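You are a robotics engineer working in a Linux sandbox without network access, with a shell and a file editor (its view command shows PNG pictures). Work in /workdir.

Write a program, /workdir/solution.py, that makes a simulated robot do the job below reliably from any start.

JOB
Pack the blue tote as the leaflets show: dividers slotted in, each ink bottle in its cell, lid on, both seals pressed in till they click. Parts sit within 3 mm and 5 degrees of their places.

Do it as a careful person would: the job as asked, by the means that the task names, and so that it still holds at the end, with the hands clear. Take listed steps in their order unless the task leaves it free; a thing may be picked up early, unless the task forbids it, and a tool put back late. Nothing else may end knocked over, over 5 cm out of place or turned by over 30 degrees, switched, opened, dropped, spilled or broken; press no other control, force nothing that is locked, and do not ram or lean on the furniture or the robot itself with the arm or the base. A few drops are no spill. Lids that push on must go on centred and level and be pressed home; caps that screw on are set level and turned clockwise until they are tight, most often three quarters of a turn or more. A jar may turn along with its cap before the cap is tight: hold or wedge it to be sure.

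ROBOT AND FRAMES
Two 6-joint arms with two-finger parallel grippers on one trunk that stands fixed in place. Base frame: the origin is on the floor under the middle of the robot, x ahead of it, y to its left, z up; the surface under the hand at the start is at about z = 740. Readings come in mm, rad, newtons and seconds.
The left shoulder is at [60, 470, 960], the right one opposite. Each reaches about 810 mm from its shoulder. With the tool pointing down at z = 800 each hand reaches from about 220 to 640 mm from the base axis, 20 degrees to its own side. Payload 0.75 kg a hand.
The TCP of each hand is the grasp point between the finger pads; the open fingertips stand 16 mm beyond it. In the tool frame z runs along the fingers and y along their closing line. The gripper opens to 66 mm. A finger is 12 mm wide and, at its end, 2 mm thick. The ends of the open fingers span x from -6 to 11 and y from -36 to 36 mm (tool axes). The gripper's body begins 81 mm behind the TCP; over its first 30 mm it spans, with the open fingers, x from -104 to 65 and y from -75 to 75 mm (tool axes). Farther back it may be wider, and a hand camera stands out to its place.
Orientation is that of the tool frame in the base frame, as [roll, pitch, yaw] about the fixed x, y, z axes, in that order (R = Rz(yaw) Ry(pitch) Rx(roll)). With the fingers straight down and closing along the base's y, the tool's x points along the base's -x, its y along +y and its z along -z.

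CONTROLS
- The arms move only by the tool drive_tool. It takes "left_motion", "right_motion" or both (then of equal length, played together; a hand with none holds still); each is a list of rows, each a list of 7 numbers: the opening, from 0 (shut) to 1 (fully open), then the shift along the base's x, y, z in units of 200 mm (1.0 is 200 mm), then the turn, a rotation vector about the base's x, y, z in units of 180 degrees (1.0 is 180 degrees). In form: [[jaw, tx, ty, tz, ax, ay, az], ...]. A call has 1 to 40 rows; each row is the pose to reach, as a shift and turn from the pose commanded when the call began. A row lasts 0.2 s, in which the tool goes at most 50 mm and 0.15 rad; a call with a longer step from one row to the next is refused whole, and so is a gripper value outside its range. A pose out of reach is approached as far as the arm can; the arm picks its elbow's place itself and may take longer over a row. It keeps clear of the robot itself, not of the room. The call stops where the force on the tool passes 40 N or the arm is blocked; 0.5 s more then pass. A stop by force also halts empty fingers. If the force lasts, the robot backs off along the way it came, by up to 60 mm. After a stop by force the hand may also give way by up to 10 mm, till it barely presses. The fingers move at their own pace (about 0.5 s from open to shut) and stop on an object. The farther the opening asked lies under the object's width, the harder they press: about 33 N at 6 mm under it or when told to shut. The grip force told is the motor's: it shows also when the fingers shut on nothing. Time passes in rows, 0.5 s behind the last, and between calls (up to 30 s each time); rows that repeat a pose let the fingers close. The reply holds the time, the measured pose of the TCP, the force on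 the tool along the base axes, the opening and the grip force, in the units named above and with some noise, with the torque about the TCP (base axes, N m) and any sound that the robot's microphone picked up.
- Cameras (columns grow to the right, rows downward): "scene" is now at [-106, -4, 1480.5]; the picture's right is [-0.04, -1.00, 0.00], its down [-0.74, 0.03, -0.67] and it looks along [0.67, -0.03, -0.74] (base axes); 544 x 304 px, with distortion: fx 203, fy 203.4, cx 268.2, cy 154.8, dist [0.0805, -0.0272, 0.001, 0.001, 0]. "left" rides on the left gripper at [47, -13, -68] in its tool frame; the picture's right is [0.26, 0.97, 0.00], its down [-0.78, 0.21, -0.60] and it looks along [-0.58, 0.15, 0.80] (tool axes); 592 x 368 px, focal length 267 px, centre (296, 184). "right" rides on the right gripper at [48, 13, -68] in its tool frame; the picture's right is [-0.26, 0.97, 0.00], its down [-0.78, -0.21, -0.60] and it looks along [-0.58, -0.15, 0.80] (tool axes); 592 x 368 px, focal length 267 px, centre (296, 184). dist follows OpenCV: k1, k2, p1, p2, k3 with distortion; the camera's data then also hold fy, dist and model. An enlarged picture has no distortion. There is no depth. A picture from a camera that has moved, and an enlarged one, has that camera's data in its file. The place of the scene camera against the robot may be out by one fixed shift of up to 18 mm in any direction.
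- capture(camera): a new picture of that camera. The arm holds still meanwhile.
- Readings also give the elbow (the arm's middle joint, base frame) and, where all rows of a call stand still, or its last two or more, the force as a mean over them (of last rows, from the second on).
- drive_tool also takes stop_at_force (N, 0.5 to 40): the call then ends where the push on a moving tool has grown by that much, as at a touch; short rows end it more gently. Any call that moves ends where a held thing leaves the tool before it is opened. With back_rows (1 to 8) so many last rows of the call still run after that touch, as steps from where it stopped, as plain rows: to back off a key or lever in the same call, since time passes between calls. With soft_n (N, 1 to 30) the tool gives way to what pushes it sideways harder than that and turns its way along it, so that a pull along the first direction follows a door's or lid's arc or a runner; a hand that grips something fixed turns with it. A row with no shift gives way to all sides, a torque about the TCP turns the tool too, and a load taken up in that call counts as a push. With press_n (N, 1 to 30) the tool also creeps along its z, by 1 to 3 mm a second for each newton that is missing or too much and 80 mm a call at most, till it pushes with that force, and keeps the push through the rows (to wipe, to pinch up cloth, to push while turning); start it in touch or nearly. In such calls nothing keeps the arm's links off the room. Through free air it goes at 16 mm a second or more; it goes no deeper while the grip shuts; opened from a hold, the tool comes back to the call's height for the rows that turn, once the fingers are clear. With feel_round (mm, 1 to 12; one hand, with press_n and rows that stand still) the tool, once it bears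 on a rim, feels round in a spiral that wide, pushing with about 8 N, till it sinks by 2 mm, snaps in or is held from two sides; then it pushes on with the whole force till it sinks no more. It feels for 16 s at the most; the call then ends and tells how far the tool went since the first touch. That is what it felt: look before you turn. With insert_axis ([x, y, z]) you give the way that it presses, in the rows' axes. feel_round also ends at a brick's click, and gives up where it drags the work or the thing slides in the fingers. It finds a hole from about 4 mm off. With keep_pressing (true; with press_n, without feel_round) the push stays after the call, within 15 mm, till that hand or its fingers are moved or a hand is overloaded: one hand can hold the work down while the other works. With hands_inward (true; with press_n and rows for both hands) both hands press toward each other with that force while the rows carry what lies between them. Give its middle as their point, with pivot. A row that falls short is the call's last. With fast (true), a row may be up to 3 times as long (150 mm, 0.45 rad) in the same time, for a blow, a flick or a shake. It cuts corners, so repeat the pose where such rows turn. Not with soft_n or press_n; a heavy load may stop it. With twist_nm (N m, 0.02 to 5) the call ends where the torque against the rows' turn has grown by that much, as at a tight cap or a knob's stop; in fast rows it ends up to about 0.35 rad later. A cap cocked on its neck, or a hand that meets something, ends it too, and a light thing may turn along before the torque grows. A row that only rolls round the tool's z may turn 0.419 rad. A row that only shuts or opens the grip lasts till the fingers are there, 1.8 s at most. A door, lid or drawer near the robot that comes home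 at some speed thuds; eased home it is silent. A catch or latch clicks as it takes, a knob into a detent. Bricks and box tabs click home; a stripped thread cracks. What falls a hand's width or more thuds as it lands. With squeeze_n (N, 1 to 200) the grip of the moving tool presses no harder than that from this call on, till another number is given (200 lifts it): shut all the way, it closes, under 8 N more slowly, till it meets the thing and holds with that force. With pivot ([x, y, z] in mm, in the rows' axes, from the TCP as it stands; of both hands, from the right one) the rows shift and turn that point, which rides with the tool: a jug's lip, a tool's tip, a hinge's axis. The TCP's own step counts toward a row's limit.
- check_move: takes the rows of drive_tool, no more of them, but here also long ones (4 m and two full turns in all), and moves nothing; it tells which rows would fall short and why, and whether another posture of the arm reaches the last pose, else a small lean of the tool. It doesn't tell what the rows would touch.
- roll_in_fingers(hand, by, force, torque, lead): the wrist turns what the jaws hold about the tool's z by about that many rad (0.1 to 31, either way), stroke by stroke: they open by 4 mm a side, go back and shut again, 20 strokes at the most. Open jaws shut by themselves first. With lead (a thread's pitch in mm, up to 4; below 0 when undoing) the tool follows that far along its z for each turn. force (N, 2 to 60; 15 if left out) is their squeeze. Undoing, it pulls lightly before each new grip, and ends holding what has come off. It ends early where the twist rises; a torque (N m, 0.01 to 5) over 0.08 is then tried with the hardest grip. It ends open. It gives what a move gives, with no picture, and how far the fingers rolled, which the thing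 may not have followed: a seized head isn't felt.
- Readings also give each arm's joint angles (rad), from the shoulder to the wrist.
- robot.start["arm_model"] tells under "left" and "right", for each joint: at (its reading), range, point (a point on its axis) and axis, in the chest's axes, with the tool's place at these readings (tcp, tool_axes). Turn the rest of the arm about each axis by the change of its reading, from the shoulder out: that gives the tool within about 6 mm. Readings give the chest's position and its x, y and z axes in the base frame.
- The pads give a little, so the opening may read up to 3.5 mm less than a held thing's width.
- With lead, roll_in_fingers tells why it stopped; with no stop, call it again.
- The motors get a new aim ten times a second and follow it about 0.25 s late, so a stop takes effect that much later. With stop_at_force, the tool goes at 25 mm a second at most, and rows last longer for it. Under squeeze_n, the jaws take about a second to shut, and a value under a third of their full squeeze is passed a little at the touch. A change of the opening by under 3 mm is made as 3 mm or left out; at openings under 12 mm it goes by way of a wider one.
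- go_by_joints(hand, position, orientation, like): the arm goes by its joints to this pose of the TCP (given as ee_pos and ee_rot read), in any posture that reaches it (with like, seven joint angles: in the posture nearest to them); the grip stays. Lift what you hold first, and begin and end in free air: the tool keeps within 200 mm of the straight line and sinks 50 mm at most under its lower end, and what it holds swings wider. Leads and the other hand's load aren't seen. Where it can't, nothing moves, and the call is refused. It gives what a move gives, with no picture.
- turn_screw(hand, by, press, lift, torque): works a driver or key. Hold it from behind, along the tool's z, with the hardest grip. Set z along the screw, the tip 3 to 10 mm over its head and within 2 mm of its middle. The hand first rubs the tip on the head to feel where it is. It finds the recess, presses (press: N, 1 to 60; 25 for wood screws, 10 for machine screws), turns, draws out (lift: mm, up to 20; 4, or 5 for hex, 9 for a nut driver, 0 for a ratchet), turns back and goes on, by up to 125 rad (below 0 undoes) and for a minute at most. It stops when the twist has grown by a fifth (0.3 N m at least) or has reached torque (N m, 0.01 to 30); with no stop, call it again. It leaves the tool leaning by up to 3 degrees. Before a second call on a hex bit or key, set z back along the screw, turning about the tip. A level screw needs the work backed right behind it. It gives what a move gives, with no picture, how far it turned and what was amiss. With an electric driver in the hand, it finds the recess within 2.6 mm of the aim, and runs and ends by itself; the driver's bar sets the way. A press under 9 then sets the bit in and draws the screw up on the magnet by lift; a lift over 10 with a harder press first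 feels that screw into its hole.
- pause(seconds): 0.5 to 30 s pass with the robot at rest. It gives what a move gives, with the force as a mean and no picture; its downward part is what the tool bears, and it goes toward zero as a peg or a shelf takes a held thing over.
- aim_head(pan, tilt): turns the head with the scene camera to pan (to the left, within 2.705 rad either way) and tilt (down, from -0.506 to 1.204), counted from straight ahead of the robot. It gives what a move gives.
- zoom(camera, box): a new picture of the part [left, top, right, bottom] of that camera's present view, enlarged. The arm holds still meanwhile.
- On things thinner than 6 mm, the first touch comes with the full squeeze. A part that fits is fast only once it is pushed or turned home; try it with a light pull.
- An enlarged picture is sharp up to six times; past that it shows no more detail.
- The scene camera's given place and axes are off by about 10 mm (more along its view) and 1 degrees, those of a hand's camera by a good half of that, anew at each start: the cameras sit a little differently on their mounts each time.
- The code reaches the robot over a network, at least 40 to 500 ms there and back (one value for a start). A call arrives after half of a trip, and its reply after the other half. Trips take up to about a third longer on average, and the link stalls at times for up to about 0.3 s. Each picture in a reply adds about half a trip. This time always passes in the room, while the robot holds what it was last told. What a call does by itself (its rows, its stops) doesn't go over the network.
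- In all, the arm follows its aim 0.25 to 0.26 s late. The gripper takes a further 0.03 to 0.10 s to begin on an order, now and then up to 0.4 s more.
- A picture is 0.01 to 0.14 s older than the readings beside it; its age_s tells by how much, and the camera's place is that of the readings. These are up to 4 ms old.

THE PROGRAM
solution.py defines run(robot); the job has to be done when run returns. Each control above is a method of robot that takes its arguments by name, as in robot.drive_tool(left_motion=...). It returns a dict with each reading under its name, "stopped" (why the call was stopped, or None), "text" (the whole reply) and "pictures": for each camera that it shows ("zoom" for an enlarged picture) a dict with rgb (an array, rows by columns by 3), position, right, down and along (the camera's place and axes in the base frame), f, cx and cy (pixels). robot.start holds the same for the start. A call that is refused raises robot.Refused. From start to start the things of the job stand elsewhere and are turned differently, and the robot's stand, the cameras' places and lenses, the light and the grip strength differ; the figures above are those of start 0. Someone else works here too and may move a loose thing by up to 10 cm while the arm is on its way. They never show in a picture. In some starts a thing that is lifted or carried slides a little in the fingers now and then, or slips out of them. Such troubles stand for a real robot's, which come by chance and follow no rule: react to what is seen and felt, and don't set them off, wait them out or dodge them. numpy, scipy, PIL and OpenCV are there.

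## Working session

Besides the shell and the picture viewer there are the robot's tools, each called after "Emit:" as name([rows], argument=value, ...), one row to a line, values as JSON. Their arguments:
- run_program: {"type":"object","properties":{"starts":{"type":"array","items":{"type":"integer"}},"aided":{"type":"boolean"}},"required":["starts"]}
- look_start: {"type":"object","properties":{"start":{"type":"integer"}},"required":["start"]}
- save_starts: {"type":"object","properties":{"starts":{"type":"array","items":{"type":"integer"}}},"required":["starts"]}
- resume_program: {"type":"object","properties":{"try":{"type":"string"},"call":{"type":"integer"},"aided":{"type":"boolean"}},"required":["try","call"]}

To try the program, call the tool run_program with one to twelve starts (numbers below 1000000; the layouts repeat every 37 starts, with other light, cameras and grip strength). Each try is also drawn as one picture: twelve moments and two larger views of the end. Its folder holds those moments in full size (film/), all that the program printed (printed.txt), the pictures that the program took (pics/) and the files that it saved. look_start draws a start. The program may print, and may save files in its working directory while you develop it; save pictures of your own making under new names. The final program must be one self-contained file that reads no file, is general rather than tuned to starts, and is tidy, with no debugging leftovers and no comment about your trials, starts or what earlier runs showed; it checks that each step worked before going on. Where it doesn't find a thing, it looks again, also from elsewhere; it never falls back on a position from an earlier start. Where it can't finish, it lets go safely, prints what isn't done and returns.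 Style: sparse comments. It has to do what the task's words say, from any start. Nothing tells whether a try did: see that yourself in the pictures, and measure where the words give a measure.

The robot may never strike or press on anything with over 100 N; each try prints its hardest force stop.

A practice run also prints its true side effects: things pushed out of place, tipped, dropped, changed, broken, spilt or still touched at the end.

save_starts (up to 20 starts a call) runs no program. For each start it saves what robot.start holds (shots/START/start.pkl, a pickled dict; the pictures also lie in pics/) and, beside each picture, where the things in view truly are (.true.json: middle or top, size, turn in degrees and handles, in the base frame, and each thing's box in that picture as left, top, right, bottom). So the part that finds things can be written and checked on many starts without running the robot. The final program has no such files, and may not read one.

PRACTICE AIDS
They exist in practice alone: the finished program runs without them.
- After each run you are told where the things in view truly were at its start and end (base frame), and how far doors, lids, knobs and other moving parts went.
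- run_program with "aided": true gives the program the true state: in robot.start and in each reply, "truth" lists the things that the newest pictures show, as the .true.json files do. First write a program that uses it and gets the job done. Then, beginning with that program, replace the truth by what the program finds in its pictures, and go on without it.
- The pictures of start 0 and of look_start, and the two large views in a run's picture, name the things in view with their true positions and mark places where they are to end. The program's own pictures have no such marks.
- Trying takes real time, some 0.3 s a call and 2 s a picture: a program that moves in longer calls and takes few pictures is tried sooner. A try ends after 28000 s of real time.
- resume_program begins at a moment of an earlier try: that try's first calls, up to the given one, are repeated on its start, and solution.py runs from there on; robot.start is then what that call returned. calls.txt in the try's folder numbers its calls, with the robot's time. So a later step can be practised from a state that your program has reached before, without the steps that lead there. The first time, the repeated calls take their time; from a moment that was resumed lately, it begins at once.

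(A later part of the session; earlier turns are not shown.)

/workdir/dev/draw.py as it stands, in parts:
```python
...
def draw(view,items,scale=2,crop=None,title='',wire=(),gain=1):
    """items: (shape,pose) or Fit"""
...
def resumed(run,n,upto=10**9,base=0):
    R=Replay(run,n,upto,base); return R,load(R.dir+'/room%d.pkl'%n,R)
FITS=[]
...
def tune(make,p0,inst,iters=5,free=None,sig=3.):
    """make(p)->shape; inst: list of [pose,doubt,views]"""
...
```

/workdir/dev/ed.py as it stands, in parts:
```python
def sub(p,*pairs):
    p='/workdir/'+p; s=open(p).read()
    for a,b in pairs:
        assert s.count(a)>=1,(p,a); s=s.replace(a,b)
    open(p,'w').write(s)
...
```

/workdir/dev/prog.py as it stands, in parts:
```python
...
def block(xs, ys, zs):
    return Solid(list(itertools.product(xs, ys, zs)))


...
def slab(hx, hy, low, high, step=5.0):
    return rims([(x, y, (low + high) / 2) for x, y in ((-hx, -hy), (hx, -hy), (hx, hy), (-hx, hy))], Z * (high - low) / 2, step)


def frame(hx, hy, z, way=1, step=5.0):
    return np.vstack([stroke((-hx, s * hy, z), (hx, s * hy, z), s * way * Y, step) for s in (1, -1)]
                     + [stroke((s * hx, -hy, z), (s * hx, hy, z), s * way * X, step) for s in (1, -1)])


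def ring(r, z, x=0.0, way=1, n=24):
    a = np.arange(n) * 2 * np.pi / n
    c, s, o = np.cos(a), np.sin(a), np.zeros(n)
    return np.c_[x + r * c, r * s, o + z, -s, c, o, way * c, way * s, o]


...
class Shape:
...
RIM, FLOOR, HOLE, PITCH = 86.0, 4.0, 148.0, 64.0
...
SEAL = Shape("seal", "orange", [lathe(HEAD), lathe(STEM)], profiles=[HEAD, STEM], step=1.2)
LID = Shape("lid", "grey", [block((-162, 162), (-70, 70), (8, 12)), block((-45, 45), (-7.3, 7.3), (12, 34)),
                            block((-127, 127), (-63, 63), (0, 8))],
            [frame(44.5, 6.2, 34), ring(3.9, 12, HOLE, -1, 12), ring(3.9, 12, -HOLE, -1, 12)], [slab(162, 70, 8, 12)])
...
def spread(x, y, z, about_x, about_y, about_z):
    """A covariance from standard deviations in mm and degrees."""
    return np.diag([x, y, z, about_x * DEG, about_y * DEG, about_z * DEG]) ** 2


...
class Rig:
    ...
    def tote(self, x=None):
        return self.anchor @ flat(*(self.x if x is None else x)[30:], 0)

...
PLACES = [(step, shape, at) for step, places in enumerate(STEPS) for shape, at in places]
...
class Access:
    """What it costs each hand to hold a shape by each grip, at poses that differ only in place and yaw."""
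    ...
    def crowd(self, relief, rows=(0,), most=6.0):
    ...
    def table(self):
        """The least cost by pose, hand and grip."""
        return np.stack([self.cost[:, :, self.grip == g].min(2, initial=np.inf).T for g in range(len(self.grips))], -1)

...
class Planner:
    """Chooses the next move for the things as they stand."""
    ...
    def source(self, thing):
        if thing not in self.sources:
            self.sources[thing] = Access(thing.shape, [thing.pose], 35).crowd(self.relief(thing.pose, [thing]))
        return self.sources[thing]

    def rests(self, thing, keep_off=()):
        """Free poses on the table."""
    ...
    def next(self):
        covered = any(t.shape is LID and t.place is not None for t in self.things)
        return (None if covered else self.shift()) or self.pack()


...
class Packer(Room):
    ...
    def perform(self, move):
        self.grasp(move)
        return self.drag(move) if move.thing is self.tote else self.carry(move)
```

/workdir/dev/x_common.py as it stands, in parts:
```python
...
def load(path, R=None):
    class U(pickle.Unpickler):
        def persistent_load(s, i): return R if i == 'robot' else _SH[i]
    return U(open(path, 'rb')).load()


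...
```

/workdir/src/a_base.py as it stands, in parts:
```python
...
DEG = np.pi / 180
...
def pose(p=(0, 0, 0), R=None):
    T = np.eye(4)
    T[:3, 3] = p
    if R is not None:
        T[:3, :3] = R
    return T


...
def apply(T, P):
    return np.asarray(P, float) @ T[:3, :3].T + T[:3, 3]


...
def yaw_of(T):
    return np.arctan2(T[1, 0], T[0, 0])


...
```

```bash
cd /workdir; cat dev/x_common.py dev/x_spy.py dev/x_4.py dev/harness.py dev/draw.py dev/build.py dev/ed.py dev/moves.py dev/mont.py
```

```text
import types, sys, copyreg
_m = types.ModuleType('prog'); _m.__dict__.update(globals()); sys.modules['prog'] = _m
for _c in list(globals().values()):
    if isinstance(_c, type) and _c.__module__ == __name__: _c.__module__ = 'prog'
_SH = {s.name: s for s in [TOTE, SEAL, LID, RACK, HOLDER, LONG, SHORT, TRUNK, FOREARM] + list(BOTTLE.values())}


class _P(pickle.Pickler):
    def persistent_id(s, o):
        if isinstance(o, Shape) and _SH.get(o.name) is o: return o.name
        if type(o).__name__ == 'Rec': return 'robot'


def dump(o, path):
    with open(path, 'wb') as f: _P(f).dump(o)


def load(path, R=None):
    class U(pickle.Unpickler):
        def persistent_load(s, i): return R if i == 'robot' else _SH[i]
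    return U(open(path, 'rb')).load()


def cube(c, r):
    return np.asarray(c, float) + np.array(list(itertools.product((-r, r), repeat=3)))


def checkpoint(room):
    R = room.robot
    n = R.base + len([1 for l in R.log if not isinstance(l[2], str)])
    last = room.last
    for v in last or []: v.maps = {}
    dump(room, 'room%d.pkl' % n)
    return n


def restore(R, run, n):
    import glob
    R.base = n
    return load(glob.glob('/workdir/runs/%s/room%d.pkl' % (run, n))[0], R)


KEY = {'rack': 'rack', 'holder': 'holder', 'lid': 'lid', 'tote': 'blue', 'seal': 'orange'}


def true_of(R, t):
    key, c = KEY.get(t.name, t.name.split()[0]), apply(t.pose, t.shape.middle)
    near = [o for o in R.truth or [] if key in o['name'] and not (key == 'orange' and 'holder' in o['name'])]
    return min(near, key=lambda o: norm(np.array(o['centre']) - c)) if near else None


def compare(room, R):
    """errors of the world model against the newest truth"""
    out = []
    for t in room.things:
        o = true_of(R, t)
        if o: out.append('%s%s' % (t.name[:3], (apply(t.pose, t.shape.middle) - o['centre']).round().astype(int)))
    return ' '.join(out)


def spy(R):
    """logs the fits and the steps, and keeps a drawing of each fit"""
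    os.makedirs('fits', exist_ok=True)
    init, count = Fit.__init__, [0]
    def fit_init(s, shape, prior, doubt, views, but=None):
        init(s, shape, prior, doubt, views, but)
        if not R.__dict__.get('verbose'): return
        count[0] += 1
        d = gap(prior @ pose(shape.middle), s.pose @ pose(shape.middle)); d[3:] /= DEG
        sd = np.sqrt(np.diag(moved(s.doubt, pose(shape.middle)))) * [1, 1, 1, 57, 57, 57] if s.count else ''
        R.say('   fit%d %s %s n%s s%.2f d%s sd%s' % (count[0], shape.name[:6], '+'.join(v.camera[0] for v in views), s.matched, s.share, d, sd))
        for k, v in enumerate(views):
            im = cv2.resize(v.rgb[:, :, ::-1].astype(np.uint8), None, fx=1.5, fy=1.5, interpolation=cv2.INTER_CUBIC)
            E = s.visible(v)
            for p in v.project(apply(s.pose, E[:, :3])) * 1.5:
                cv2.circle(im, (int((p[0] - .5) * 16), int((p[1] - .5) * 16)), 14, (0, 255, 0) if shape.colour != 'green' else (255, 0, 255), -1, cv2.LINE_AA, 4)
            cv2.imwrite('fits/%d_%d.jpg' % (count[0], k), im)
    Fit.__init__ = fit_init
    def wrap_method(cls, name, show):
        f = getattr(cls, name)
        def g(s, *a, **k):
            r = f(s, *a, **k)
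            if R.__dict__.get('verbose'): R.say('  ', name, show(s, a, r))
            return r
        setattr(cls, name, g)
    wrap_method(Arm, 'grip', lambda s, a, r: '%.1f' % r)
    def rel(s, arm):
        thing = s.held[arm.hand][0]; o, t = true_of(R, thing), true_of(R, s.tote)
        if not (o and t): return ''
        T = flat(*t['centre'][:2], yaw_of(s.tote.pose))
        return 'true%s tilt%s' % (apply(inv(T), o['centre']), o['tilt'])
    wrap_method(Packer, 'bring', lambda s, a, r: 'h%d miss%s F%s %s' % (a[2], (a[0].tool() - s.aim(*a[:4]))[:3, 3], a[0].force, rel(s, a[0])))
    follow = Arm.follow
    def fol(s, path, *a, **k):
        r = follow(s, path, *a, **k)
        if s.load < 0: R.say('   push %.0f' % (-9.81 * s.load), (s.tool() - forward(s.hand, path[-1] + s.offset))[:3, 3], s.force, [(o['centre'], o['tilt']) for o in R.truth or [] if ('lid' in o['name'] or 'orange' in o['name']) and o['centre'][2] > 790])
        return r
    Arm.follow = fol


def describe(m):
    T, G = m.thing.pose @ m.take, m.goal @ m.leave
    return '%s %s %s->%s place %s cost %.1f tilt %d,%d' % (m.hand, m.thing.name, m.thing.pose[:2, 3].round(), m.goal[:2, 3].round(), m.place, m.cost,
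                                                           np.arccos(-T[2, 2]) / DEG, np.arccos(-G[2, 2]) / DEG)


def report(room, R, thing):
    """true pose of a thing in the tote's true frame"""
    R.capture(camera='scene')
    o, t = true_of(R, thing), true_of(R, room.tote)
    if o and t:
        T = flat(*t['centre'][:2], yaw_of(room.tote.pose) + wrap(t['yaw'] * DEG - yaw_of(room.tote.pose), np.pi))
        at = apply(inv(T), o['centre']) - apply(PLACES[thing.place][2], thing.shape.middle) if thing.place is not None else o['centre'] - apply(thing.pose, thing.shape.middle)
        R.say('   TRUE', thing.name, at, 'tilt', o.get('tilt'), 'yaw', round(wrap(o['yaw'] - t['yaw'], 90), 1), 'tote', t['centre'], t['yaw'])
RESUME = ('023_start114', 588)


def run(robot):
    R = Rec(robot); spy(R)
    try:
        if RESUME:
            room = restore(R, *RESUME)
            for t in room.things: t.failures = 0; t.group = TOTE if t.place is not None or t.shape is TOTE else RACK if t.shape is RACK else None
            for a in room.arms.values(): a.adrift = False
        else:
            room = Packer(R); room.begin()
            for hand in HANDS: room.calibrate(hand)
        for n in range(30):
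            room.survey(); R.verbose = 1
            R.say('CHECKPOINT', checkpoint(room), 't', R.t, 'lacking', [s.name for s in room.lacking()])
            t0 = time.process_time(); P = Planner(room.things, room.table)
            if not P.todo: break
            m = P.next()
            R.say(describe(m), 'cpu %.0f' % (time.process_time() - t0))
            try:
                room.perform(m); room.rest(m.hand); report(room, R, m.thing)
            except Trouble as e:
                R.say('TROUBLE', e)
                if room.held: break
                room.withdraw(room.arms[m.hand])
            R.verbose = 0
    except Exception:
        R.say(traceback.format_exc()[-700:])
    R.save()


# ================================================================ dev harness
import pickle, time, traceback, os, re


class Rec:
    def __init__(s, robot):
        s.__dict__.update(r=robot, log=[], start=robot.start, Refused=robot.Refused, truth=robot.start.get('truth'), t=0, base=0)
        s.out = open('log.txt', 'w', buffering=1)

    def say(s, *a):
        print(*a, file=s.out)

    def __getattr__(s, name):
        if name.startswith('__'): raise AttributeError(name)
        f = getattr(s.r, name)
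        def call(**k):
            try:
                r = f(**k)
            except s.r.Refused as e:
                s.log.append((name, k, str(e))); s.say('  REFUSED', name, e); raise
            s.log.append((name, k, {a: b for a, b in r.items() if a != 'pictures'}))
            if r.get('truth'): s.truth = r['truth']
            if r.get('time_s'): s.t = r['time_s']
            if r.get('stopped'): s.say('  STOP', s.base + len(s.log), r['stopped'])
            extra = [l for l in r.get('text', '').split('\n') if re.search('sound|click|heard|thud', l, re.I)]
            if extra: s.say('  SOUND', s.base + len(s.log), extra)
            return r
        return call

    def save(s):
        pickle.dump(s.log, open('rec.pkl', 'wb'))


np.set_printoptions(precision=1, suppress=True, linewidth=170)
import sys; sys.path.insert(0,'/workdir/dev')
from prog import *
from mont import mont
import pickle,glob
np.set_printoptions(precision=2,suppress=True,linewidth=180)
def draw(view,items,scale=2,crop=None,title='',wire=(),gain=1):
    """items: (shape,pose) or Fit"""
    im=cv2.resize(np.clip(view.rgb[:,:,::-1]*gain,0,255).astype(np.uint8),None,fx=scale,fy=scale,interpolation=cv2.INTER_CUBIC); allp=[]
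    for it in items:
        if not isinstance(it,Fit):
            f=Fit.__new__(Fit); f.shape,f.pose=it[:2]; f.but=it[2] if len(it)>2 else None; it=f
        E=it.visible(view)
        if len(E)==0: continue
        uv=view.project(apply(it.pose,E[:,:3]))*scale; allp.append(uv)
        for p in uv: cv2.circle(im,(int((p[0]-.5)*16),int((p[1]-.5)*16)),14,(0,255,0) if it.shape.colour!='green' else (255,0,255),-1,cv2.LINE_AA,4)
    for sh,T in wire:
        for s in sh.solids:
            uv=view.project(apply(T,s.corners))*scale; allp.append(uv)
            cv2.polylines(im,[cv2.convexHull(np.clip(uv,-5000,5000).astype(np.int32))],True,(0,255,255),1,cv2.LINE_AA)
    if crop is not None and allp:
        c=np.vstack(allp); c=(c.min(0)+c.max(0))/2; w,h=crop; x=int(np.clip(c[0]-w/2,0,max(0,im.shape[1]-w))); y=int(np.clip(c[1]-h/2,0,max(0,im.shape[0]-h))); im=im[y:y+h,x:x+w].copy()
    cv2.putText(im,title,(3,12),0,.45,(0,255,255),1); return im
def show(ims,cols,scale=1): cv2.imwrite('/workdir/dev/m.png',mont(ims,cols,scale))
class End(BaseException): pass
import json,os
exec(open('/workdir/dev/x_common.py').read())
class Replay:
    """replays the calls of a run from call number n on (n = a checkpoint)"""
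    class Refused(Exception): pass
    def __init__(s,run,n=0,upto=10**9,base=0):
        s.dir=glob.glob(f'/workdir/runs/{run}*')[0]; s.log=[l for l in pickle.load(open(s.dir+'/rec.pkl','rb')) if not isinstance(l[2],str)]; s.i=n-base; s.upto=upto-base; s.b0=base; s.truth=None
    def pictures(s,n):
        out={}
        shots=[i+1+s.b0 for i,l in enumerate(s.log) if l[0] in ('capture','zoom')]
        files=sorted((f for f in glob.glob(s.dir+'/pics/*.png') if not f.split('/')[-1].startswith('000')),key=lambda f:int(f.split('/')[-1].split('_')[0]))
        assert len(files)==len(shots),(len(files),len(shots))
        for f in [files[shots.index(n)]] if n in shots else []:
            p=json.load(open(f[:-3]+'json')); p['rgb']=cv2.imread(f)[:,:,::-1]; out[f[:-4].split('_')[-1]]=p
        return out
    def __getattr__(s,name):
        if name.startswith('__'): raise AttributeError(name)
        def call(**k):
            if s.i>=min(s.upto,len(s.log)) or s.log[s.i][0]!=name: raise End(s.i+s.b0,name)
            r=s.log[s.i][2]; s.i+=1; s.truth=r.get('truth') or s.truth
            return dict(r,pictures=s.pictures(s.i+s.b0))
        return call
def resumed(run,n,upto=10**9,base=0):
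    R=Replay(run,n,upto,base); return R,load(R.dir+'/room%d.pkl'%n,R)
FITS=[]
_init=Fit.__init__
def _spy(s,shape,prior,*a,**k): _init(s,shape,prior,*a,**k); s.prior=prior; FITS.append(s)
Fit.__init__=_spy
def rect(view,T,u,v,ur,vr,s=6,grid=10,title='',gain=1.3,o=(0,0,0)):
    """rectify onto plane o+a*u+b*v in frame T"""
    a=np.arange(ur[0],ur[1],1/s)+.5/s; b=np.arange(vr[1],vr[0],-1/s)-.5/s
    P=apply(T,np.array(o)+a[None,:,None]*np.array(u,float)+b[:,None,None]*np.array(v,float))
    at=(view.project(P)-.5).astype(np.float32); im=np.clip(cv2.remap(view.rgb,at[...,0],at[...,1],cv2.INTER_CUBIC)[:,:,::-1]*gain,0,255).astype(np.uint8).copy()
    for x in np.arange(np.ceil(ur[0]/grid)*grid,ur[1],grid):
        for y in np.arange(np.ceil(vr[0]/grid)*grid,vr[1],grid): cv2.circle(im,(int((x-ur[0])*s),int((vr[1]-y)*s)),1,(255,255,255),-1)
        if round(x/grid)%2==0: cv2.putText(im,'%d'%x,(int((x-ur[0])*s)-8,im.shape[0]-3),0,.35,(0,255,255))
    for y in np.arange(np.ceil(vr[0]/grid)*grid,vr[1],grid): cv2.putText(im,'%d'%y,(0,int((vr[1]-y)*s)+4),0,.35,(0,255,255))
    cv2.putText(im,title,(30,12),0,.45,(0,255,255),1); return im
def lying(x,y,yaw): return flat(x,y,yaw,TABLE+9)@pose(R=ry(-np.pi/2))@pose((0,0,-16))
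def tune(make,p0,inst,iters=5,free=None,sig=3.):
    """make(p)->shape; inst: list of [pose,doubt,views]"""
    p=np.array(p0,float); free=list(range(len(p))) if free is None else free
    for it in range(iters):
        sh=make(p); H=np.eye(len(free))/sig**2; g=(np.array(p0)-p)[free]/sig**2; res=[]
        alts=[make(p+1e-3*np.eye(len(p))[i]) for i in free]
        for I in inst:
            f=Fit(sh,I[0],I[1],I[2],I[3] if len(I)>3 else None); A=[];b=[];w=[]
            for k,v in enumerate(I[2]):
                eye=apply(inv(f.pose),v.pose[:3,3]); E=sh.edges(eye); Ev=f.visible(v); r=f.sample(k,0)
                if r is None: continue
                idx=[np.argmin(np.abs(E-e).sum(1)) for e in Ev]; at=lambda P:v.project(apply(f.pose,P)); uv=at(Ev[:,:3])
                n=unit(at(Ev[:,:3]+.1*Ev[:,3:6])-uv)[:,::-1]*[1,-1]; n*=np.where(((at(Ev[:,:3]+.1*Ev[:,6:])-uv)*n).sum(1)<0,-1,1)[:,None]
                Es=[a.edges(eye) for a in alts]
                if any(len(e)!=len(E) for e in Es): continue
                Jp=np.array([((at(e[idx,:3])-uv)*n).sum(1)/1e-3 for e in Es]).T
                px=v.f/norm(eye); pl,wt=v.steps(uv,n,int(3+2*px),sh.colour); sg=max(1,px*(1.5 if it<2 else .7)); like=wt*np.exp(-.5*(pl/sg)**2); j=like.argmax(1); rr=np.arange(len(j))
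                A.append(np.c_[Jp,r[0]@f.root]); b.append(pl[rr,j]); w.append(like[rr,j]*4)
            if not A: continue
            A=np.vstack(A);b=np.concatenate(b);w=np.concatenate(w); M=(A.T*w)@A; m=A.T@(w*b); n=len(free); Mi=np.linalg.inv(M[n:,n:]+np.eye(6)*8)
            H+=M[:n,:n]-M[:n,n:]@Mi@M[n:,:n]; g+=m[:n]-M[:n,n:]@Mi@m[n:]; res.append(f)
        p[free]+=np.linalg.solve(H,g)
    print(p,'\n sd',np.sqrt(np.diag(np.linalg.inv(H))),[round(f.share,2) for f in res]); return p,res
D={s:pickle.load(open(f'/workdir/runs/017_start{s}/out.pkl','rb')) for s in (40,43)} if 'D017' in sys.argv else None
import sys,glob
# usage: build.py [extra files...]  -> solution.py ; with no extras = final program
src=''.join(open(f).read() for f in sorted(glob.glob('/workdir/src/[a-z]_*.py')))
open('/workdir/dev/prog.py','w').write(src)
if len(sys.argv)>1: src+=open('/workdir/dev/harness.py').read()+''.join(open(f).read() for f in sys.argv[1:])
open('/workdir/solution.py','w').write(src)
def sub(p,*pairs):
    p='/workdir/'+p; s=open(p).read()
    for a,b in pairs:
        assert s.count(a)>=1,(p,a); s=s.replace(a,b)
    open(p,'w').write(s)
def cut(p,a,b,new):
    p='/workdir/'+p; s=open(p).read(); i=s.index(a); j=s.index(b,i) if b else len(s); open(p,'w').write(s[:i]+new+s[j:])
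import pickle,sys,glob,numpy as np
for d in [f[:-8] for f in sorted(glob.glob('/workdir/runs/%s*/rec.pkl'%sys.argv[1]))]:
    L=[l for l in pickle.load(open(d+'/rec.pkl','rb')) if not isinstance(l[2],str)]; prev={}; last=None
    for i,(n,k,r) in enumerate(L):
        cur={}
        for t in r.get('truth') or []: cur.setdefault(t['name'],[]).append(np.array(t['centre']))
        ee=last; last=r if 'left_ee_pos' in r else last
        for name in cur:
            if name in prev and len(prev[name])==len(cur[name]):
                for c in cur[name]:
                    if min(np.linalg.norm(c-p) for p in prev[name])>20:
                        p=[p for p in prev[name] if min(np.linalg.norm(x-p) for x in cur[name])>20]
                        if p and min(last[h+'_gripper_width'] for h in('left','right'))>9 and abs(p[0][2]-c[2])<2 and all(last[h+'_finger_force']<5 for h in('left','right')):
                            print(d[-12:],i+1,n,'t',r['time_s'],name,p[0],c,[(np.round(np.array(e[h+'_ee_pos'])-p[0])) for e in (ee,last) for h in ('left','right') if np.linalg.norm(np.array(last[h+'_ee_pos'])-p[0])<380])
        prev.update(cur)
import sys,cv2,numpy as np
def mont(ims,cols,scale=1.0):
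    h=max(i.shape[0] for i in ims);w=max(i.shape[1] for i in ims)
    ims=[cv2.copyMakeBorder(i,0,h-i.shape[0],0,w-i.shape[1],cv2.BORDER_CONSTANT) for i in ims]
    while len(ims)%cols: ims.append(np.zeros_like(ims[0]))
    m=np.vstack([np.hstack(ims[i:i+cols]) for i in range(0,len(ims),cols)])
    if scale!=1: m=cv2.resize(m,None,fx=scale,fy=scale,interpolation=cv2.INTER_CUBIC if scale>1 else cv2.INTER_AREA)
    return m
if __name__=='__main__':
    out,cols,scale=sys.argv[1],int(sys.argv[2]),float(sys.argv[3])
    ims=[]
    for f in sys.argv[4:]:
        i=cv2.imread(f); cv2.putText(i,f.split('/')[-1][:-4],(3,12),0,.45,(0,255,255),1); ims.append(i)
    cv2.imwrite(out,mont(ims,cols,scale))
```

View /workdir/start0/pics/000_scene.png

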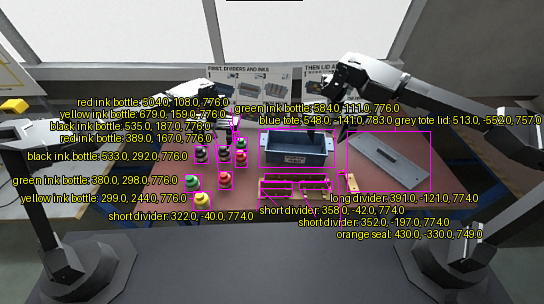

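```bash
cd /workdir; ls runs/025_start114 runs/025_start114/film; tail -40 runs/025_start114/log.txt | cut -c1-220; cat runs/025_start114/printed.txt | tail
```

```text
runs/025_start114:
calls.txt
film
film.png
fits
log.txt
pics
printed.txt
rec.pkl
room591.pkl
room642.pkl
room691.pkl
solution.py

runs/025_start114/film:
00_1098s.png
01_1098s.png
02_1157s.png
03_1157s.png
04_1180s.png
05_1180s.png
06_1243s.png
07_1243s.png
08_1260s.png
09_1260s.png
10_1261s.png
11_1261s.png
   fit21 lid r n[48] s1.00 d[-0.2  0.6  0.2 -0.  -0.1  0.2] sd[0.2 0.2 0.3 0.2 0.1 0.1]
   fit22 lid s n[164] s0.98 d[ 0.1 -0.4 -0.2  0.1  0.  -0. ] sd[0.3 0.6 0.7 0.2 0.2 0.1]
   fit23 seal r+s n[32, 53] s0.99 d[ 0.3 -0.  -0.8  0.2 -2.8  0. ] sd[0.1 0.1 0.1 0.4 0.4 0.6]
   fit24 seal r+s n[34, 53] s0.99 d[ 0.4 -0.  -0.8  0.3 -3.   0. ] sd[0.1 0.1 0.1 0.5 0.4 0.6]
   bring h20 miss[-0.2  0.4  0.7] F[1.  1.2 0. ] true[-147.8    0.2  110. ] tilt1
   fit25 lid r n[50] s1.00 d[ 0.2 -0.1  0.3 -0.  -0.1  0. ] sd[0.2 0.2 0.3 0.2 0.1 0.1]
   fit26 lid s n[162] s0.98 d[ 0.1 -0.3 -0.2  0.1  0.  -0. ] sd[0.3 0.6 0.7 0.1 0.2 0.1]
   fit27 seal r+s n[32, 51] s0.88 d[ 0.  -0.1 -0.  -0.1 -0.3  0. ] sd[0.1 0.1 0.1 0.5 0.3 0.6]
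   fit28 seal r+s n[32, 52] s0.90 d[ 0.  -0.1 -0.  -0.  -0.5  0. ] sd[0.1 0.1 0.1 0.5 0.4 0.6]
   bring h20 miss[ 0.5 -0.7 -0. ] F[-4.5 -2.5  0.8] true[-148.6   -0.9  110. ] tilt1
   bring h7 miss[ 1.1 -0.   1.5] F[-4.4 -2.1  0.9] true[-148.5   -1.9   98. ] tilt1
   fit29 lid r n[46] s1.00 d[ 0.9 -0.2  0.  -0.  -0.  -0. ] sd[0.2 0.2 0.3 0.2 0.1 0.1]
   fit30 lid s n[156] s0.96 d[-0.1 -0.2 -0.1  0.1  0.  -0. ] sd[0.3 0.6 0.7 0.2 0.2 0.1]
   fit31 seal r+s n[17, 38] s0.80 d[-0.2 -0.  -0.4 -0.  -0.3  0. ] sd[0.1 0.1 0.1 0.6 0.5 0.6]
   fit32 seal r+s n[12, 38] s0.77 d[ 0.   0.1 -0.7  0.1 -3.9 -0. ] sd[0.2 0.1 0.1 0.6 1.3 0.6]
   push 5 [0.3 0.3 1.5] [-2.  -1.2  3.3] [([457.0, 96.0, 837.0], 0), ([436.0, -49.0, 831.0], 2)]
   push 10 [0.4 0.3 1.4] [1.4 0.  6.7] [([457.0, 96.0, 837.0], 0), ([436.0, -49.0, 831.0], 2)]
   push 15 [0.4 0.4 1.2] [ 0.7 -0.4  9.8] [([457.0, 96.0, 837.0], 0), ([436.0, -48.0, 831.0], 2)]
   push 20 [0.4 0.3 1.1] [-6.  -2.2 13.1] [([457.0, 96.0, 837.0], 0), ([437.0, -49.0, 831.0], 2)]
   push 25 [0.4 0.2 1. ] [ 0.7  1.2 15.7] [([457.0, 96.0, 837.0], 0), ([436.0, -49.0, 831.0], 2)]
  SOUND 679 ['heard: snap']
   push 30 [0.6 0.4 0.2] [ 6.3  3.  18.5] [([457.0, 96.0, 837.0], 0), ([437.0, -49.0, 830.0], 1)]
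   push 35 [0.7 0.4 0.2] [-1.5 -0.8 21.8] [([457.0, 96.0, 837.0], 0), ([437.0, -49.0, 830.0], 0)]
   grip 27.2
   grip 65.9
   fit33 lid r n[45] s1.00 d[ 0.4  0.4  0.2  0.  -0.2  0.2] sd[0.2 0.2 0.3 0.2 0.1 0.1]
   fit34 lid s n[152] s0.96 d[-0.3 -0.1 -0.1  0.1  0.   0. ] sd[0.3 0.6 0.6 0.1 0.2 0.1]
   fit35 seal r+s n[48, 44] s0.98 d[-0.9  0.8 -0.1 -0.1  0.1  0. ] sd[0.1 0.1 0.1 0.5 0.6 0.4]
   fit36 seal r+s n[48, 46] s0.98 d[-1.1  0.7 -0.1 -0.6  1.7 -0. ] sd[0.3 0.1 0.2 0.8 1.6 2. ]
   TRUE seal [0.5 0.5 0. ] tilt 0 yaw 36.0 tote [458.0, 97.0, 783.0] -98.0
CHECKPOINT 691 t 1260.2 lacking []
Traceback (most recent call last):
  File "solution.py", line 1776, in run
    R.say(describe(m), 'cpu %.0f' % (time.process_time() - t0))
          ~~~~~~~~^^^
  File "solution.py", line 1744, in describe
    T, G = m.thing.pose @ m.take, m.goal @ m.leave
           ^^^^^^^
AttributeError: 'NoneType' object has no attribute 'thing'
```

```bash
cd /workdir; cp -r src bak/src_0235; python dev/build.py; cat > dev/t.py <<'E'
from draw import *
room=load('/workdir/runs/025_start114/room691.pkl')
for t in room.things: 
    if t.place is None: print(t.name,apply(t.pose,t.shape.middle),np.round(yaw_of(t.pose)/DEG))
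P=Planner(room.things,room.table)
t=[t for t in P.loose][0]
print(t.name,t.pose)
src=P.source(t); print('source',src.table())
k=P.now[0]; print(k, apply(P.tote.pose@PLACES[k][2],[0,0,0]))
relief=P.relief(P.tote.pose@np.array([PLACES[k][2]]),[])
tg=Access(SEAL,[P.tote.pose@PLACES[k][2]],35,True); print('raw',tg.table()); print(tg.crowd(relief).table())
poses=P.rests(t); print(len(poses))
rest=Access(SEAL,poses,35); tb=rest.table()
tot=(tb+src.table()).min((1,2))+(tb+tg.table()).min((1,2))
o=np.argsort(tot)
for i in o[:400:20]: print(poses[i][:2,3],tot[i])
print(np.isfinite(tot).sum())
E
cd dev; python t.py
```

```text
tote [459.56  94.24 782.66] 81.0
rack [320.44  45.19 749.49] -93.0
holder [ 315.25 -156.13  750.7 ] 179.0
seal [ 514.12 -149.68  748.82] -47.0
seal [[   0.     -0.74    0.68  503.32]
 [  -0.     -0.68   -0.74 -137.88]
 [   1.      0.     -0.    748.83]
 [   0.      0.      0.      1.  ]]
source [[[ inf  inf  inf  inf  inf  inf  inf  inf  inf  inf  inf  inf  inf  inf  inf  inf  inf  inf  inf  inf  inf  inf]
  [ inf  inf  inf  inf  inf  inf  inf  inf  inf 2.44 1.35 1.36 1.97 1.98  inf  inf  inf  inf  inf  inf  inf 1.3 ]]]
13 [482.26 240.53 813.48]
raw [[[0.2  0.12 0.22 0.09 0.22 0.1  0.27 0.14 0.4  0.27 0.83 0.7  1.56 1.41  inf  inf  inf  inf  inf  inf  inf  inf]
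  [ inf  inf  inf  inf  inf  inf  inf  inf  inf  inf  inf  inf  inf  inf  inf  inf  inf  inf  inf  inf  inf  inf]]]
[[[1.3  1.23 1.32 1.2  1.32 1.2  1.37 1.24 1.5  1.37 1.17 1.88  inf  inf  inf  inf  inf  inf  inf  inf  inf  inf]
  [ inf  inf  inf  inf  inf  inf  inf  inf  inf  inf  inf  inf  inf  inf  inf  inf  inf  inf  inf  inf  inf  inf]]]
1732
[ 390. -126.] 3.2675532443448905
[600. 469.] inf
[ 273.69 -413.69] inf
[ 285. -511.] inf
[296.31 321.31] inf
[301. 240.] inf
[296.31 496.31] inf
[ 336. -390.] inf
[ 304. -530.] inf
[ 336. -285.] inf
[304. 275.] inf
[336. 240.] inf
[304. 380.] inf
[336. 345.] inf
[304. 485.] inf
[ 366.31 -471.31] inf
[304. 590.] inf
[ 366.31 -366.31] inf
[343.69 251.31] inf
[ 366.31 -261.31] inf
8
```

View /workdir/runs/025_start114/film/11_1261s.png

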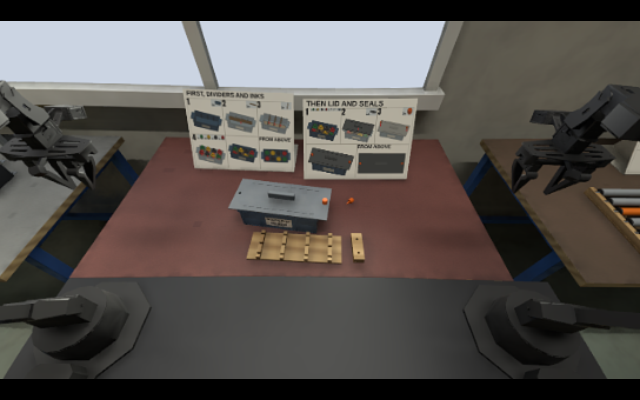

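```bash
cd /workdir; cat dev/offplan.py; python dev/moves.py 02 | cut -c1-250; sed -n 1,12p runs/025_start114/log.txt | cut -c1-200; grep -n "push\|bring" runs/025_start114/log.txt | head -12 | cut -c1-200
```

```text
import sys,os,time; os.chdir('/workdir'); sys.path.insert(0,'dev')
from prog import *
from layouts import things
def world(s,rng):
    out=[]
    for t in things(s):
        n=t['name']; c=t['centre']; yaw=t['yaw']*DEG
        if 'blue' in n: out.append(Thing(TOTE,flat(c[0],c[1],wrap(yaw-np.pi/2,np.pi)+np.pi/2)))
        elif 'long' in n:
            out.append(Thing(LONG,flat(c[0],c[1],yaw,748))); R=flat(c[0],c[1],wrap(yaw+np.pi/2,np.pi)-np.pi/2)@pose((0,-36,0))
            out+= [Thing(RACK,R),Thing(HOLDER,R@flat(198,0,np.pi/2,0))]
        elif 'short' in n: out.append(Thing(SHORT,flat(c[0],c[1],yaw,748)))
        elif 'bottle' in n: out.append(Thing(BOTTLE[n.split()[0]],flat(c[0],c[1],0)))
        elif 'lid' in n: out.append(Thing(LID,flat(c[0],c[1],yaw)))
        elif 'seal' in n: out.append(Thing(SEAL,flat(c[0],c[1],rng.uniform(0,7))@LYING[SEAL]))
    hold=[t for t in out if t.shape is HOLDER][0]
    if any(min(s.distance(apply(inv(hold.pose)@t.pose,t.shape.skin)).min() for s in HOLDER.solids)<10 for t in out if t is not hold): out.remove(hold)
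    if sum(t.shape is SEAL for t in out)<2: out.append(Thing(SEAL,flat(300,-480,1)@LYING[SEAL]))
    return out
if __name__=='__main__':
  for s in eval(sys.argv[1]):
    T=world(s,np.random.default_rng(s)); t0=time.time(); log=[]; worst=0
    for n in range(45):
        P=Planner(T)
        if not P.todo: break
        m=P.next()
        if m is None: log.append('STUCK %s'%[PLACES[k][1].name for k in P.now]); break
        t=m.thing; t.pose=m.goal; t.place=m.place
        if t.shape is TOTE:
            for o in T:
                if o.place is not None: o.pose=t.pose@PLACES[o.place][2]
            log.append('T(%d,%d,%d)'%(*t.pose[:2,3],yaw_of(t.pose)/DEG))
        else: log.append(m.hand[0].upper()+t.name[:2]+('%.0f'%m.cost if m.place is not None else '~'))
    print(s,len(log),' '.join(log),'%.0fs'%(time.time()-t0),flush=True)
021_start117 222 drive_tool t 518.5 red ink bottle [367. 316. 776.] [346. 402. 776.] [array([-67., 183., 274.]), array([  2.,   4., 103.])]
023_start111 18 drive_tool t 46.8 red ink bottle [389. 167. 776.] [436. 143. 776.] [array([103.,  -6., 171.]), array([ -67., -209.,  179.])]
023_start117 60 drive_tool t 143.5 blue tote [528.  -9. 783.] [580. -12. 783.] [array([ -3., -98., 132.]), array([-68.,  -1.,  42.])]
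CHECKPOINT 591 t 0 lacking []
right lid [ 448. -333.]->[460.  95.] place 12 cost 2.3 tilt 36,35 cpu 0
   fit1 lid r n[179] s0.98 d[ 0.4 -0.4 -0.9  0.  -0.   0.5] sd[0.4 0.1 0.4 0.1 0.1 0.1]
   fit2 lid r n[68] s1.00 d[-0.1 -0.5 -1.1  0.1  0.1  0.1] sd[0.1 0.  0.1 0.1 0.1 0.1]
   grip 35.0
   grip 13.5
   fit3 tote r n[0] s0.00 d[0. 0. 0. 0. 0. 0.] sd
   fit4 tote s n[110] s0.99 d[-0.   0.3 -0.1 -0.1  0.  -0. ] sd[0.5 0.7 0.8 0.2 0.2 0.2]
   fit5 lid r+s n[48, 142] s0.84 d[-0.6 -0.6  0.2  0.4  0.5  0.3] sd[0.2 0.  0.1 0.1 0.1 0.1]
   fit6 lid r+s n[43, 153] s0.89 d[-0.8 -0.1  0.2 -0.1  0.2 -0. ] sd[0.1 0.1 0.1 0.1 0.1 0.1]
   bring h13 miss[ 0.2  0.4 -0.5] F[10.5 13.4 -1. ] true[  1.    0.2 109. ] tilt1
   fit7 tote r n[0] s0.00 d[0. 0. 0. 0. 0. 0.] sd
11:   bring h13 miss[ 0.2  0.4 -0.5] F[10.5 13.4 -1. ] true[  1.    0.2 109. ] tilt1
16:   bring h13 miss[ 0.6 -0.5 -2.1] F[12.2 13.8 -1.4] true[  0.   0. 107.] tilt0
17:   bring h0 miss[-0.4 -1.8  3.7] F[-14.1 -18.8  -1.2] true[ -1.1   0.8 100. ] tilt0
22:   push 5 [-0.2 -1.2  0.8] [-11.5 -13.1   0.1] [([457.0, 96.0, 837.0], 0)]
23:   push 10 [-0.2 -1.1  0.8] [ 0.3 -1.   7.1] [([457.0, 96.0, 837.0], 0)]
24:   push 15 [ 0.1 -0.9  0.6] [-6.9 -7.3  9.2] [([457.0, 97.0, 837.0], 0)]
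42:   bring h20 miss[-0.2  0.4  0.7] F[1.  1.2 0. ] true[-147.8    0.2  110. ] tilt1
47:   bring h20 miss[ 0.5 -0.7 -0. ] F[-4.5 -2.5  0.8] true[-148.6   -0.9  110. ] tilt1
48:   bring h7 miss[ 1.1 -0.   1.5] F[-4.4 -2.1  0.9] true[-148.5   -1.9   98. ] tilt1
53:   push 5 [0.3 0.3 1.5] [-2.  -1.2  3.3] [([457.0, 96.0, 837.0], 0), ([436.0, -49.0, 831.0], 2)]
54:   push 10 [0.4 0.3 1.4] [1.4 0.  6.7] [([457.0, 96.0, 837.0], 0), ([436.0, -49.0, 831.0], 2)]
55:   push 15 [0.4 0.4 1.2] [ 0.7 -0.4  9.8] [([457.0, 96.0, 837.0], 0), ([436.0, -48.0, 831.0], 2)]
```

```bash
cd /workdir/dev; cat > t.py <<'E'
from draw import *
R,room=resumed('025_start114',591,base=588)
for t in room.things: t.failures=0
P=Planner(room.things,room.table); m=P.next()
try:
    room.perform(m)
except End as e: print('end',e)
fs=[f for f in FITS if f.shape is LID]
print(len(fs),[(f.count,round(f.share,2)) for f in fs])
def make(p):
    lo,hi,top,hx,hy=p
    return Shape("lid", "grey", [block((-162, 162), (-70, 70), (lo,hi)), block((-45, 45), (-7.3, 7.3), (hi, top)),
                            block((-127, 127), (-63, 63), (0, lo))],
            [frame(hx, hy, top), ring(3.9, hi, HOLE, -1, 12), ring(3.9, hi, -HOLE, -1, 12)], [slab(162, 70, lo, hi)])
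inst=[]
for f in fs[:2]:
    T=f.pose.copy(); T[2,3]=740; inst.append([T,spread(1,1,.5,.1,.1,.5),f.views,f.but])
tune(make,[6,10,34,44.5,6.2],inst)
tune(make,[8,12,34,44.5,6.2],inst)
E
python t.py
```

```text
Traceback (most recent call last):
  File "/workdir/dev/t.py", line 6, in <module>
    room.perform(m)
    ~~~~~~~~~~~~^^^
  File "/workdir/dev/prog.py", line 1605, in perform
    self.grasp(move)
    ~~~~~~~~~~^^^^^^
  File "/workdir/dev/prog.py", line 1460, in grasp
    view = self.visit(arm, thing, (thing.pose @ move.take)[:3, :3])
  File "/workdir/dev/prog.py", line 1442, in visit
    self.travel(arm, T)
    ~~~~~~~~~~~^^^^^^^^
  File "/workdir/dev/prog.py", line 1278, in travel
    must(arm.swing(*stops, arm.joints(goal), pace=pace), "the arm was stopped")
         ~~~~~~~~~^^^^^^^^^^^^^^^^^^^^^^^^^^^^^^^^^^^^^
  File "/workdir/dev/prog.py", line 325, in swing
    return self.follow(path)
           ~~~~~~~~~~~^^^^^^
  File "/workdir/dev/prog.py", line 303, in follow
    if not self.send(aims + [peak] * hold + [end - self.sag(end)]):
           ~~~~~~~~~^^^^^^^^^^^^^^^^^^^^^^^^^^^^^^^^^^^^^^^^^^^^^^
  File "/workdir/dev/prog.py", line 283, in send
    reply = self.robot.drive_tool(**{self.hand + "_motion": motion}, **options)
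  File "/workdir/dev/draw.py", line 45, in call
    return dict(r,pictures=s.pictures(s.i+s.b0))
                           ~~~~~~~~~~^^^^^^^^^^
  File "/workdir/dev/draw.py", line 36, in pictures
    assert len(files)==len(shots),(len(files),len(shots))
           ^^^^^^^^^^^^^^^^^^^^^^
AssertionError: (34, 33)
```

View /workdir/runs/025_start114/film.png

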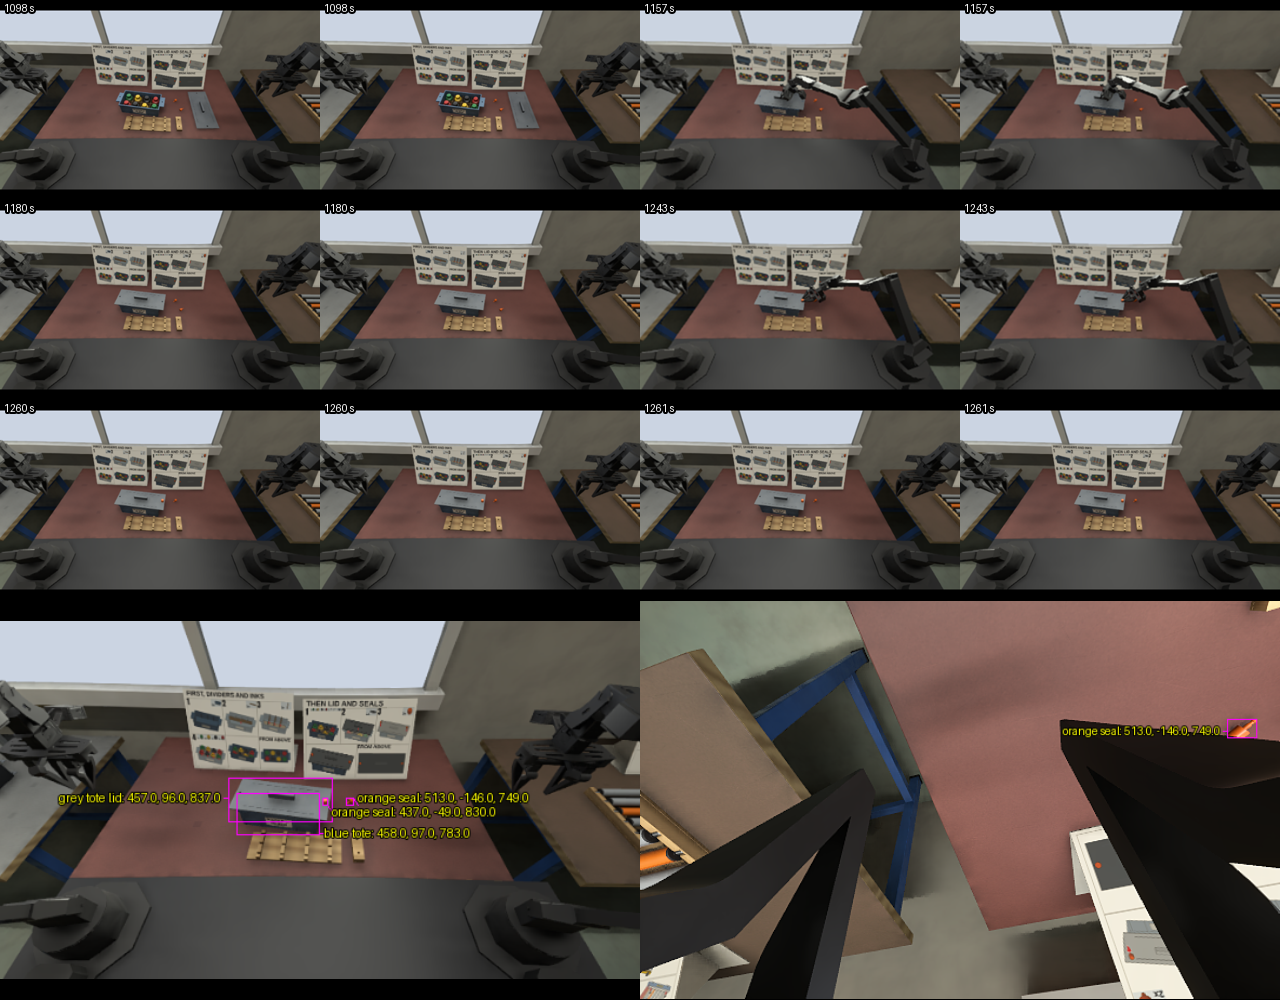

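```bash
cd /workdir/dev; ls ../runs/025_start114/pics | head -6; python - <<'E'
from ed import *
sub('dev/draw.py',("        assert len(files)==len(shots),(len(files),len(shots))\n","        files=files[len(files)-len(shots):]\n"))
E
python t.py
```

```text
643_zoom.json
643_zoom.png
644_zoom.json
644_zoom.png
645_zoom.json
645_zoom.png
10 [(179, 0.98), (68, 1.0), (190, 0.84), (196, 0.89), (197, 0.89), (201, 0.93), (201, 0.85), (209, 0.89), (190, 0.94), (232, 0.94)]
[ 6.    9.5  30.93 44.6   6.41] 
 sd [3.   0.15 0.46 0.21 0.04] [0.99, 0.99]
[ 8.    9.63 28.18 45.92  6.12] 
 sd [3.   0.15 0.5  0.24 0.04] [0.98, 0.99]
```

```bash
cd /workdir; cat runs/02[1-5]*/log.txt | grep "  fit" | python -c "
import sys,re,collections,numpy as np
D=collections.defaultdict(list)
for l in sys.stdin:
    m=re.match(r'\s+fit\d+ (.+?) (\S+) n\[(.*?)\] s([\d.]+)',l)
    n=sum(map(int,m.group(3).split(',')))
    nm=m.group(1).split()[0]; nm='bottle' if nm in('green','yellow','black','red') else nm
    if n>0: D[nm,m.group(2).replace('l','h').replace('r','h')].append((float(m.group(4)),n))
for k in sorted(D):
    a=np.array(D[k]); print(k,len(a),np.percentile(a[:,0],[0,2,5,10,25,50]).round(2),np.percentile(a[:,1],[0,10,50]))
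"
```

```text
('bottle', 'h') 11 [0.68 0.69 0.7  0.72 0.74 0.79] [67. 72. 77.]
('bottle', 'h+s') 34 [0.57 0.59 0.63 0.7  0.79 0.82] [43.  59.  81.5]
('lid', 'h') 9 [0.78 0.81 0.86 0.94 0.99 1.  ] [45.  45.8 68. ]
('lid', 'h+s') 13 [0.83 0.83 0.84 0.84 0.85 0.89] [190.  191.2 209. ]
('lid', 's') 4 [0.96 0.96 0.96 0.96 0.96 0.97] [152.  153.2 159. ]
('long', 'h') 3 [0.86 0.86 0.86 0.87 0.88 0.91] [82.  82.6 85. ]
('long', 'h+s') 9 [0.84 0.85 0.86 0.88 0.92 0.95] [191. 199. 217.]
('rack', 'h') 11 [0.88 0.88 0.88 0.88 0.88 0.92] [49. 49. 58.]
('seal', 'h') 2 [0.91 0.91 0.91 0.91 0.92 0.93] [82.  82.2 83. ]
('seal', 'h+s') 8 [0.77 0.77 0.78 0.79 0.86 0.94] [50.  53.5 84.5]
('short', 'h') 8 [0.56 0.57 0.6  0.63 0.71 0.92] [35.  42.  62.5]
('short', 'h+s') 38 [0.88 0.89 0.89 0.91 0.92 0.94] [16.  28.9 58. ]
('tote', 'h') 88 [0.22 0.7  0.81 0.91 0.95 0.98] [11.  36.4 76. ]
('tote', 'h+s') 1 [0.7 0.7 0.7 0.7 0.7 0.7] [150. 150. 150.]
('tote', 's') 90 [0.04 0.85 0.99 1.   1.   1.  ] [  7.  136.7 267. ]
```

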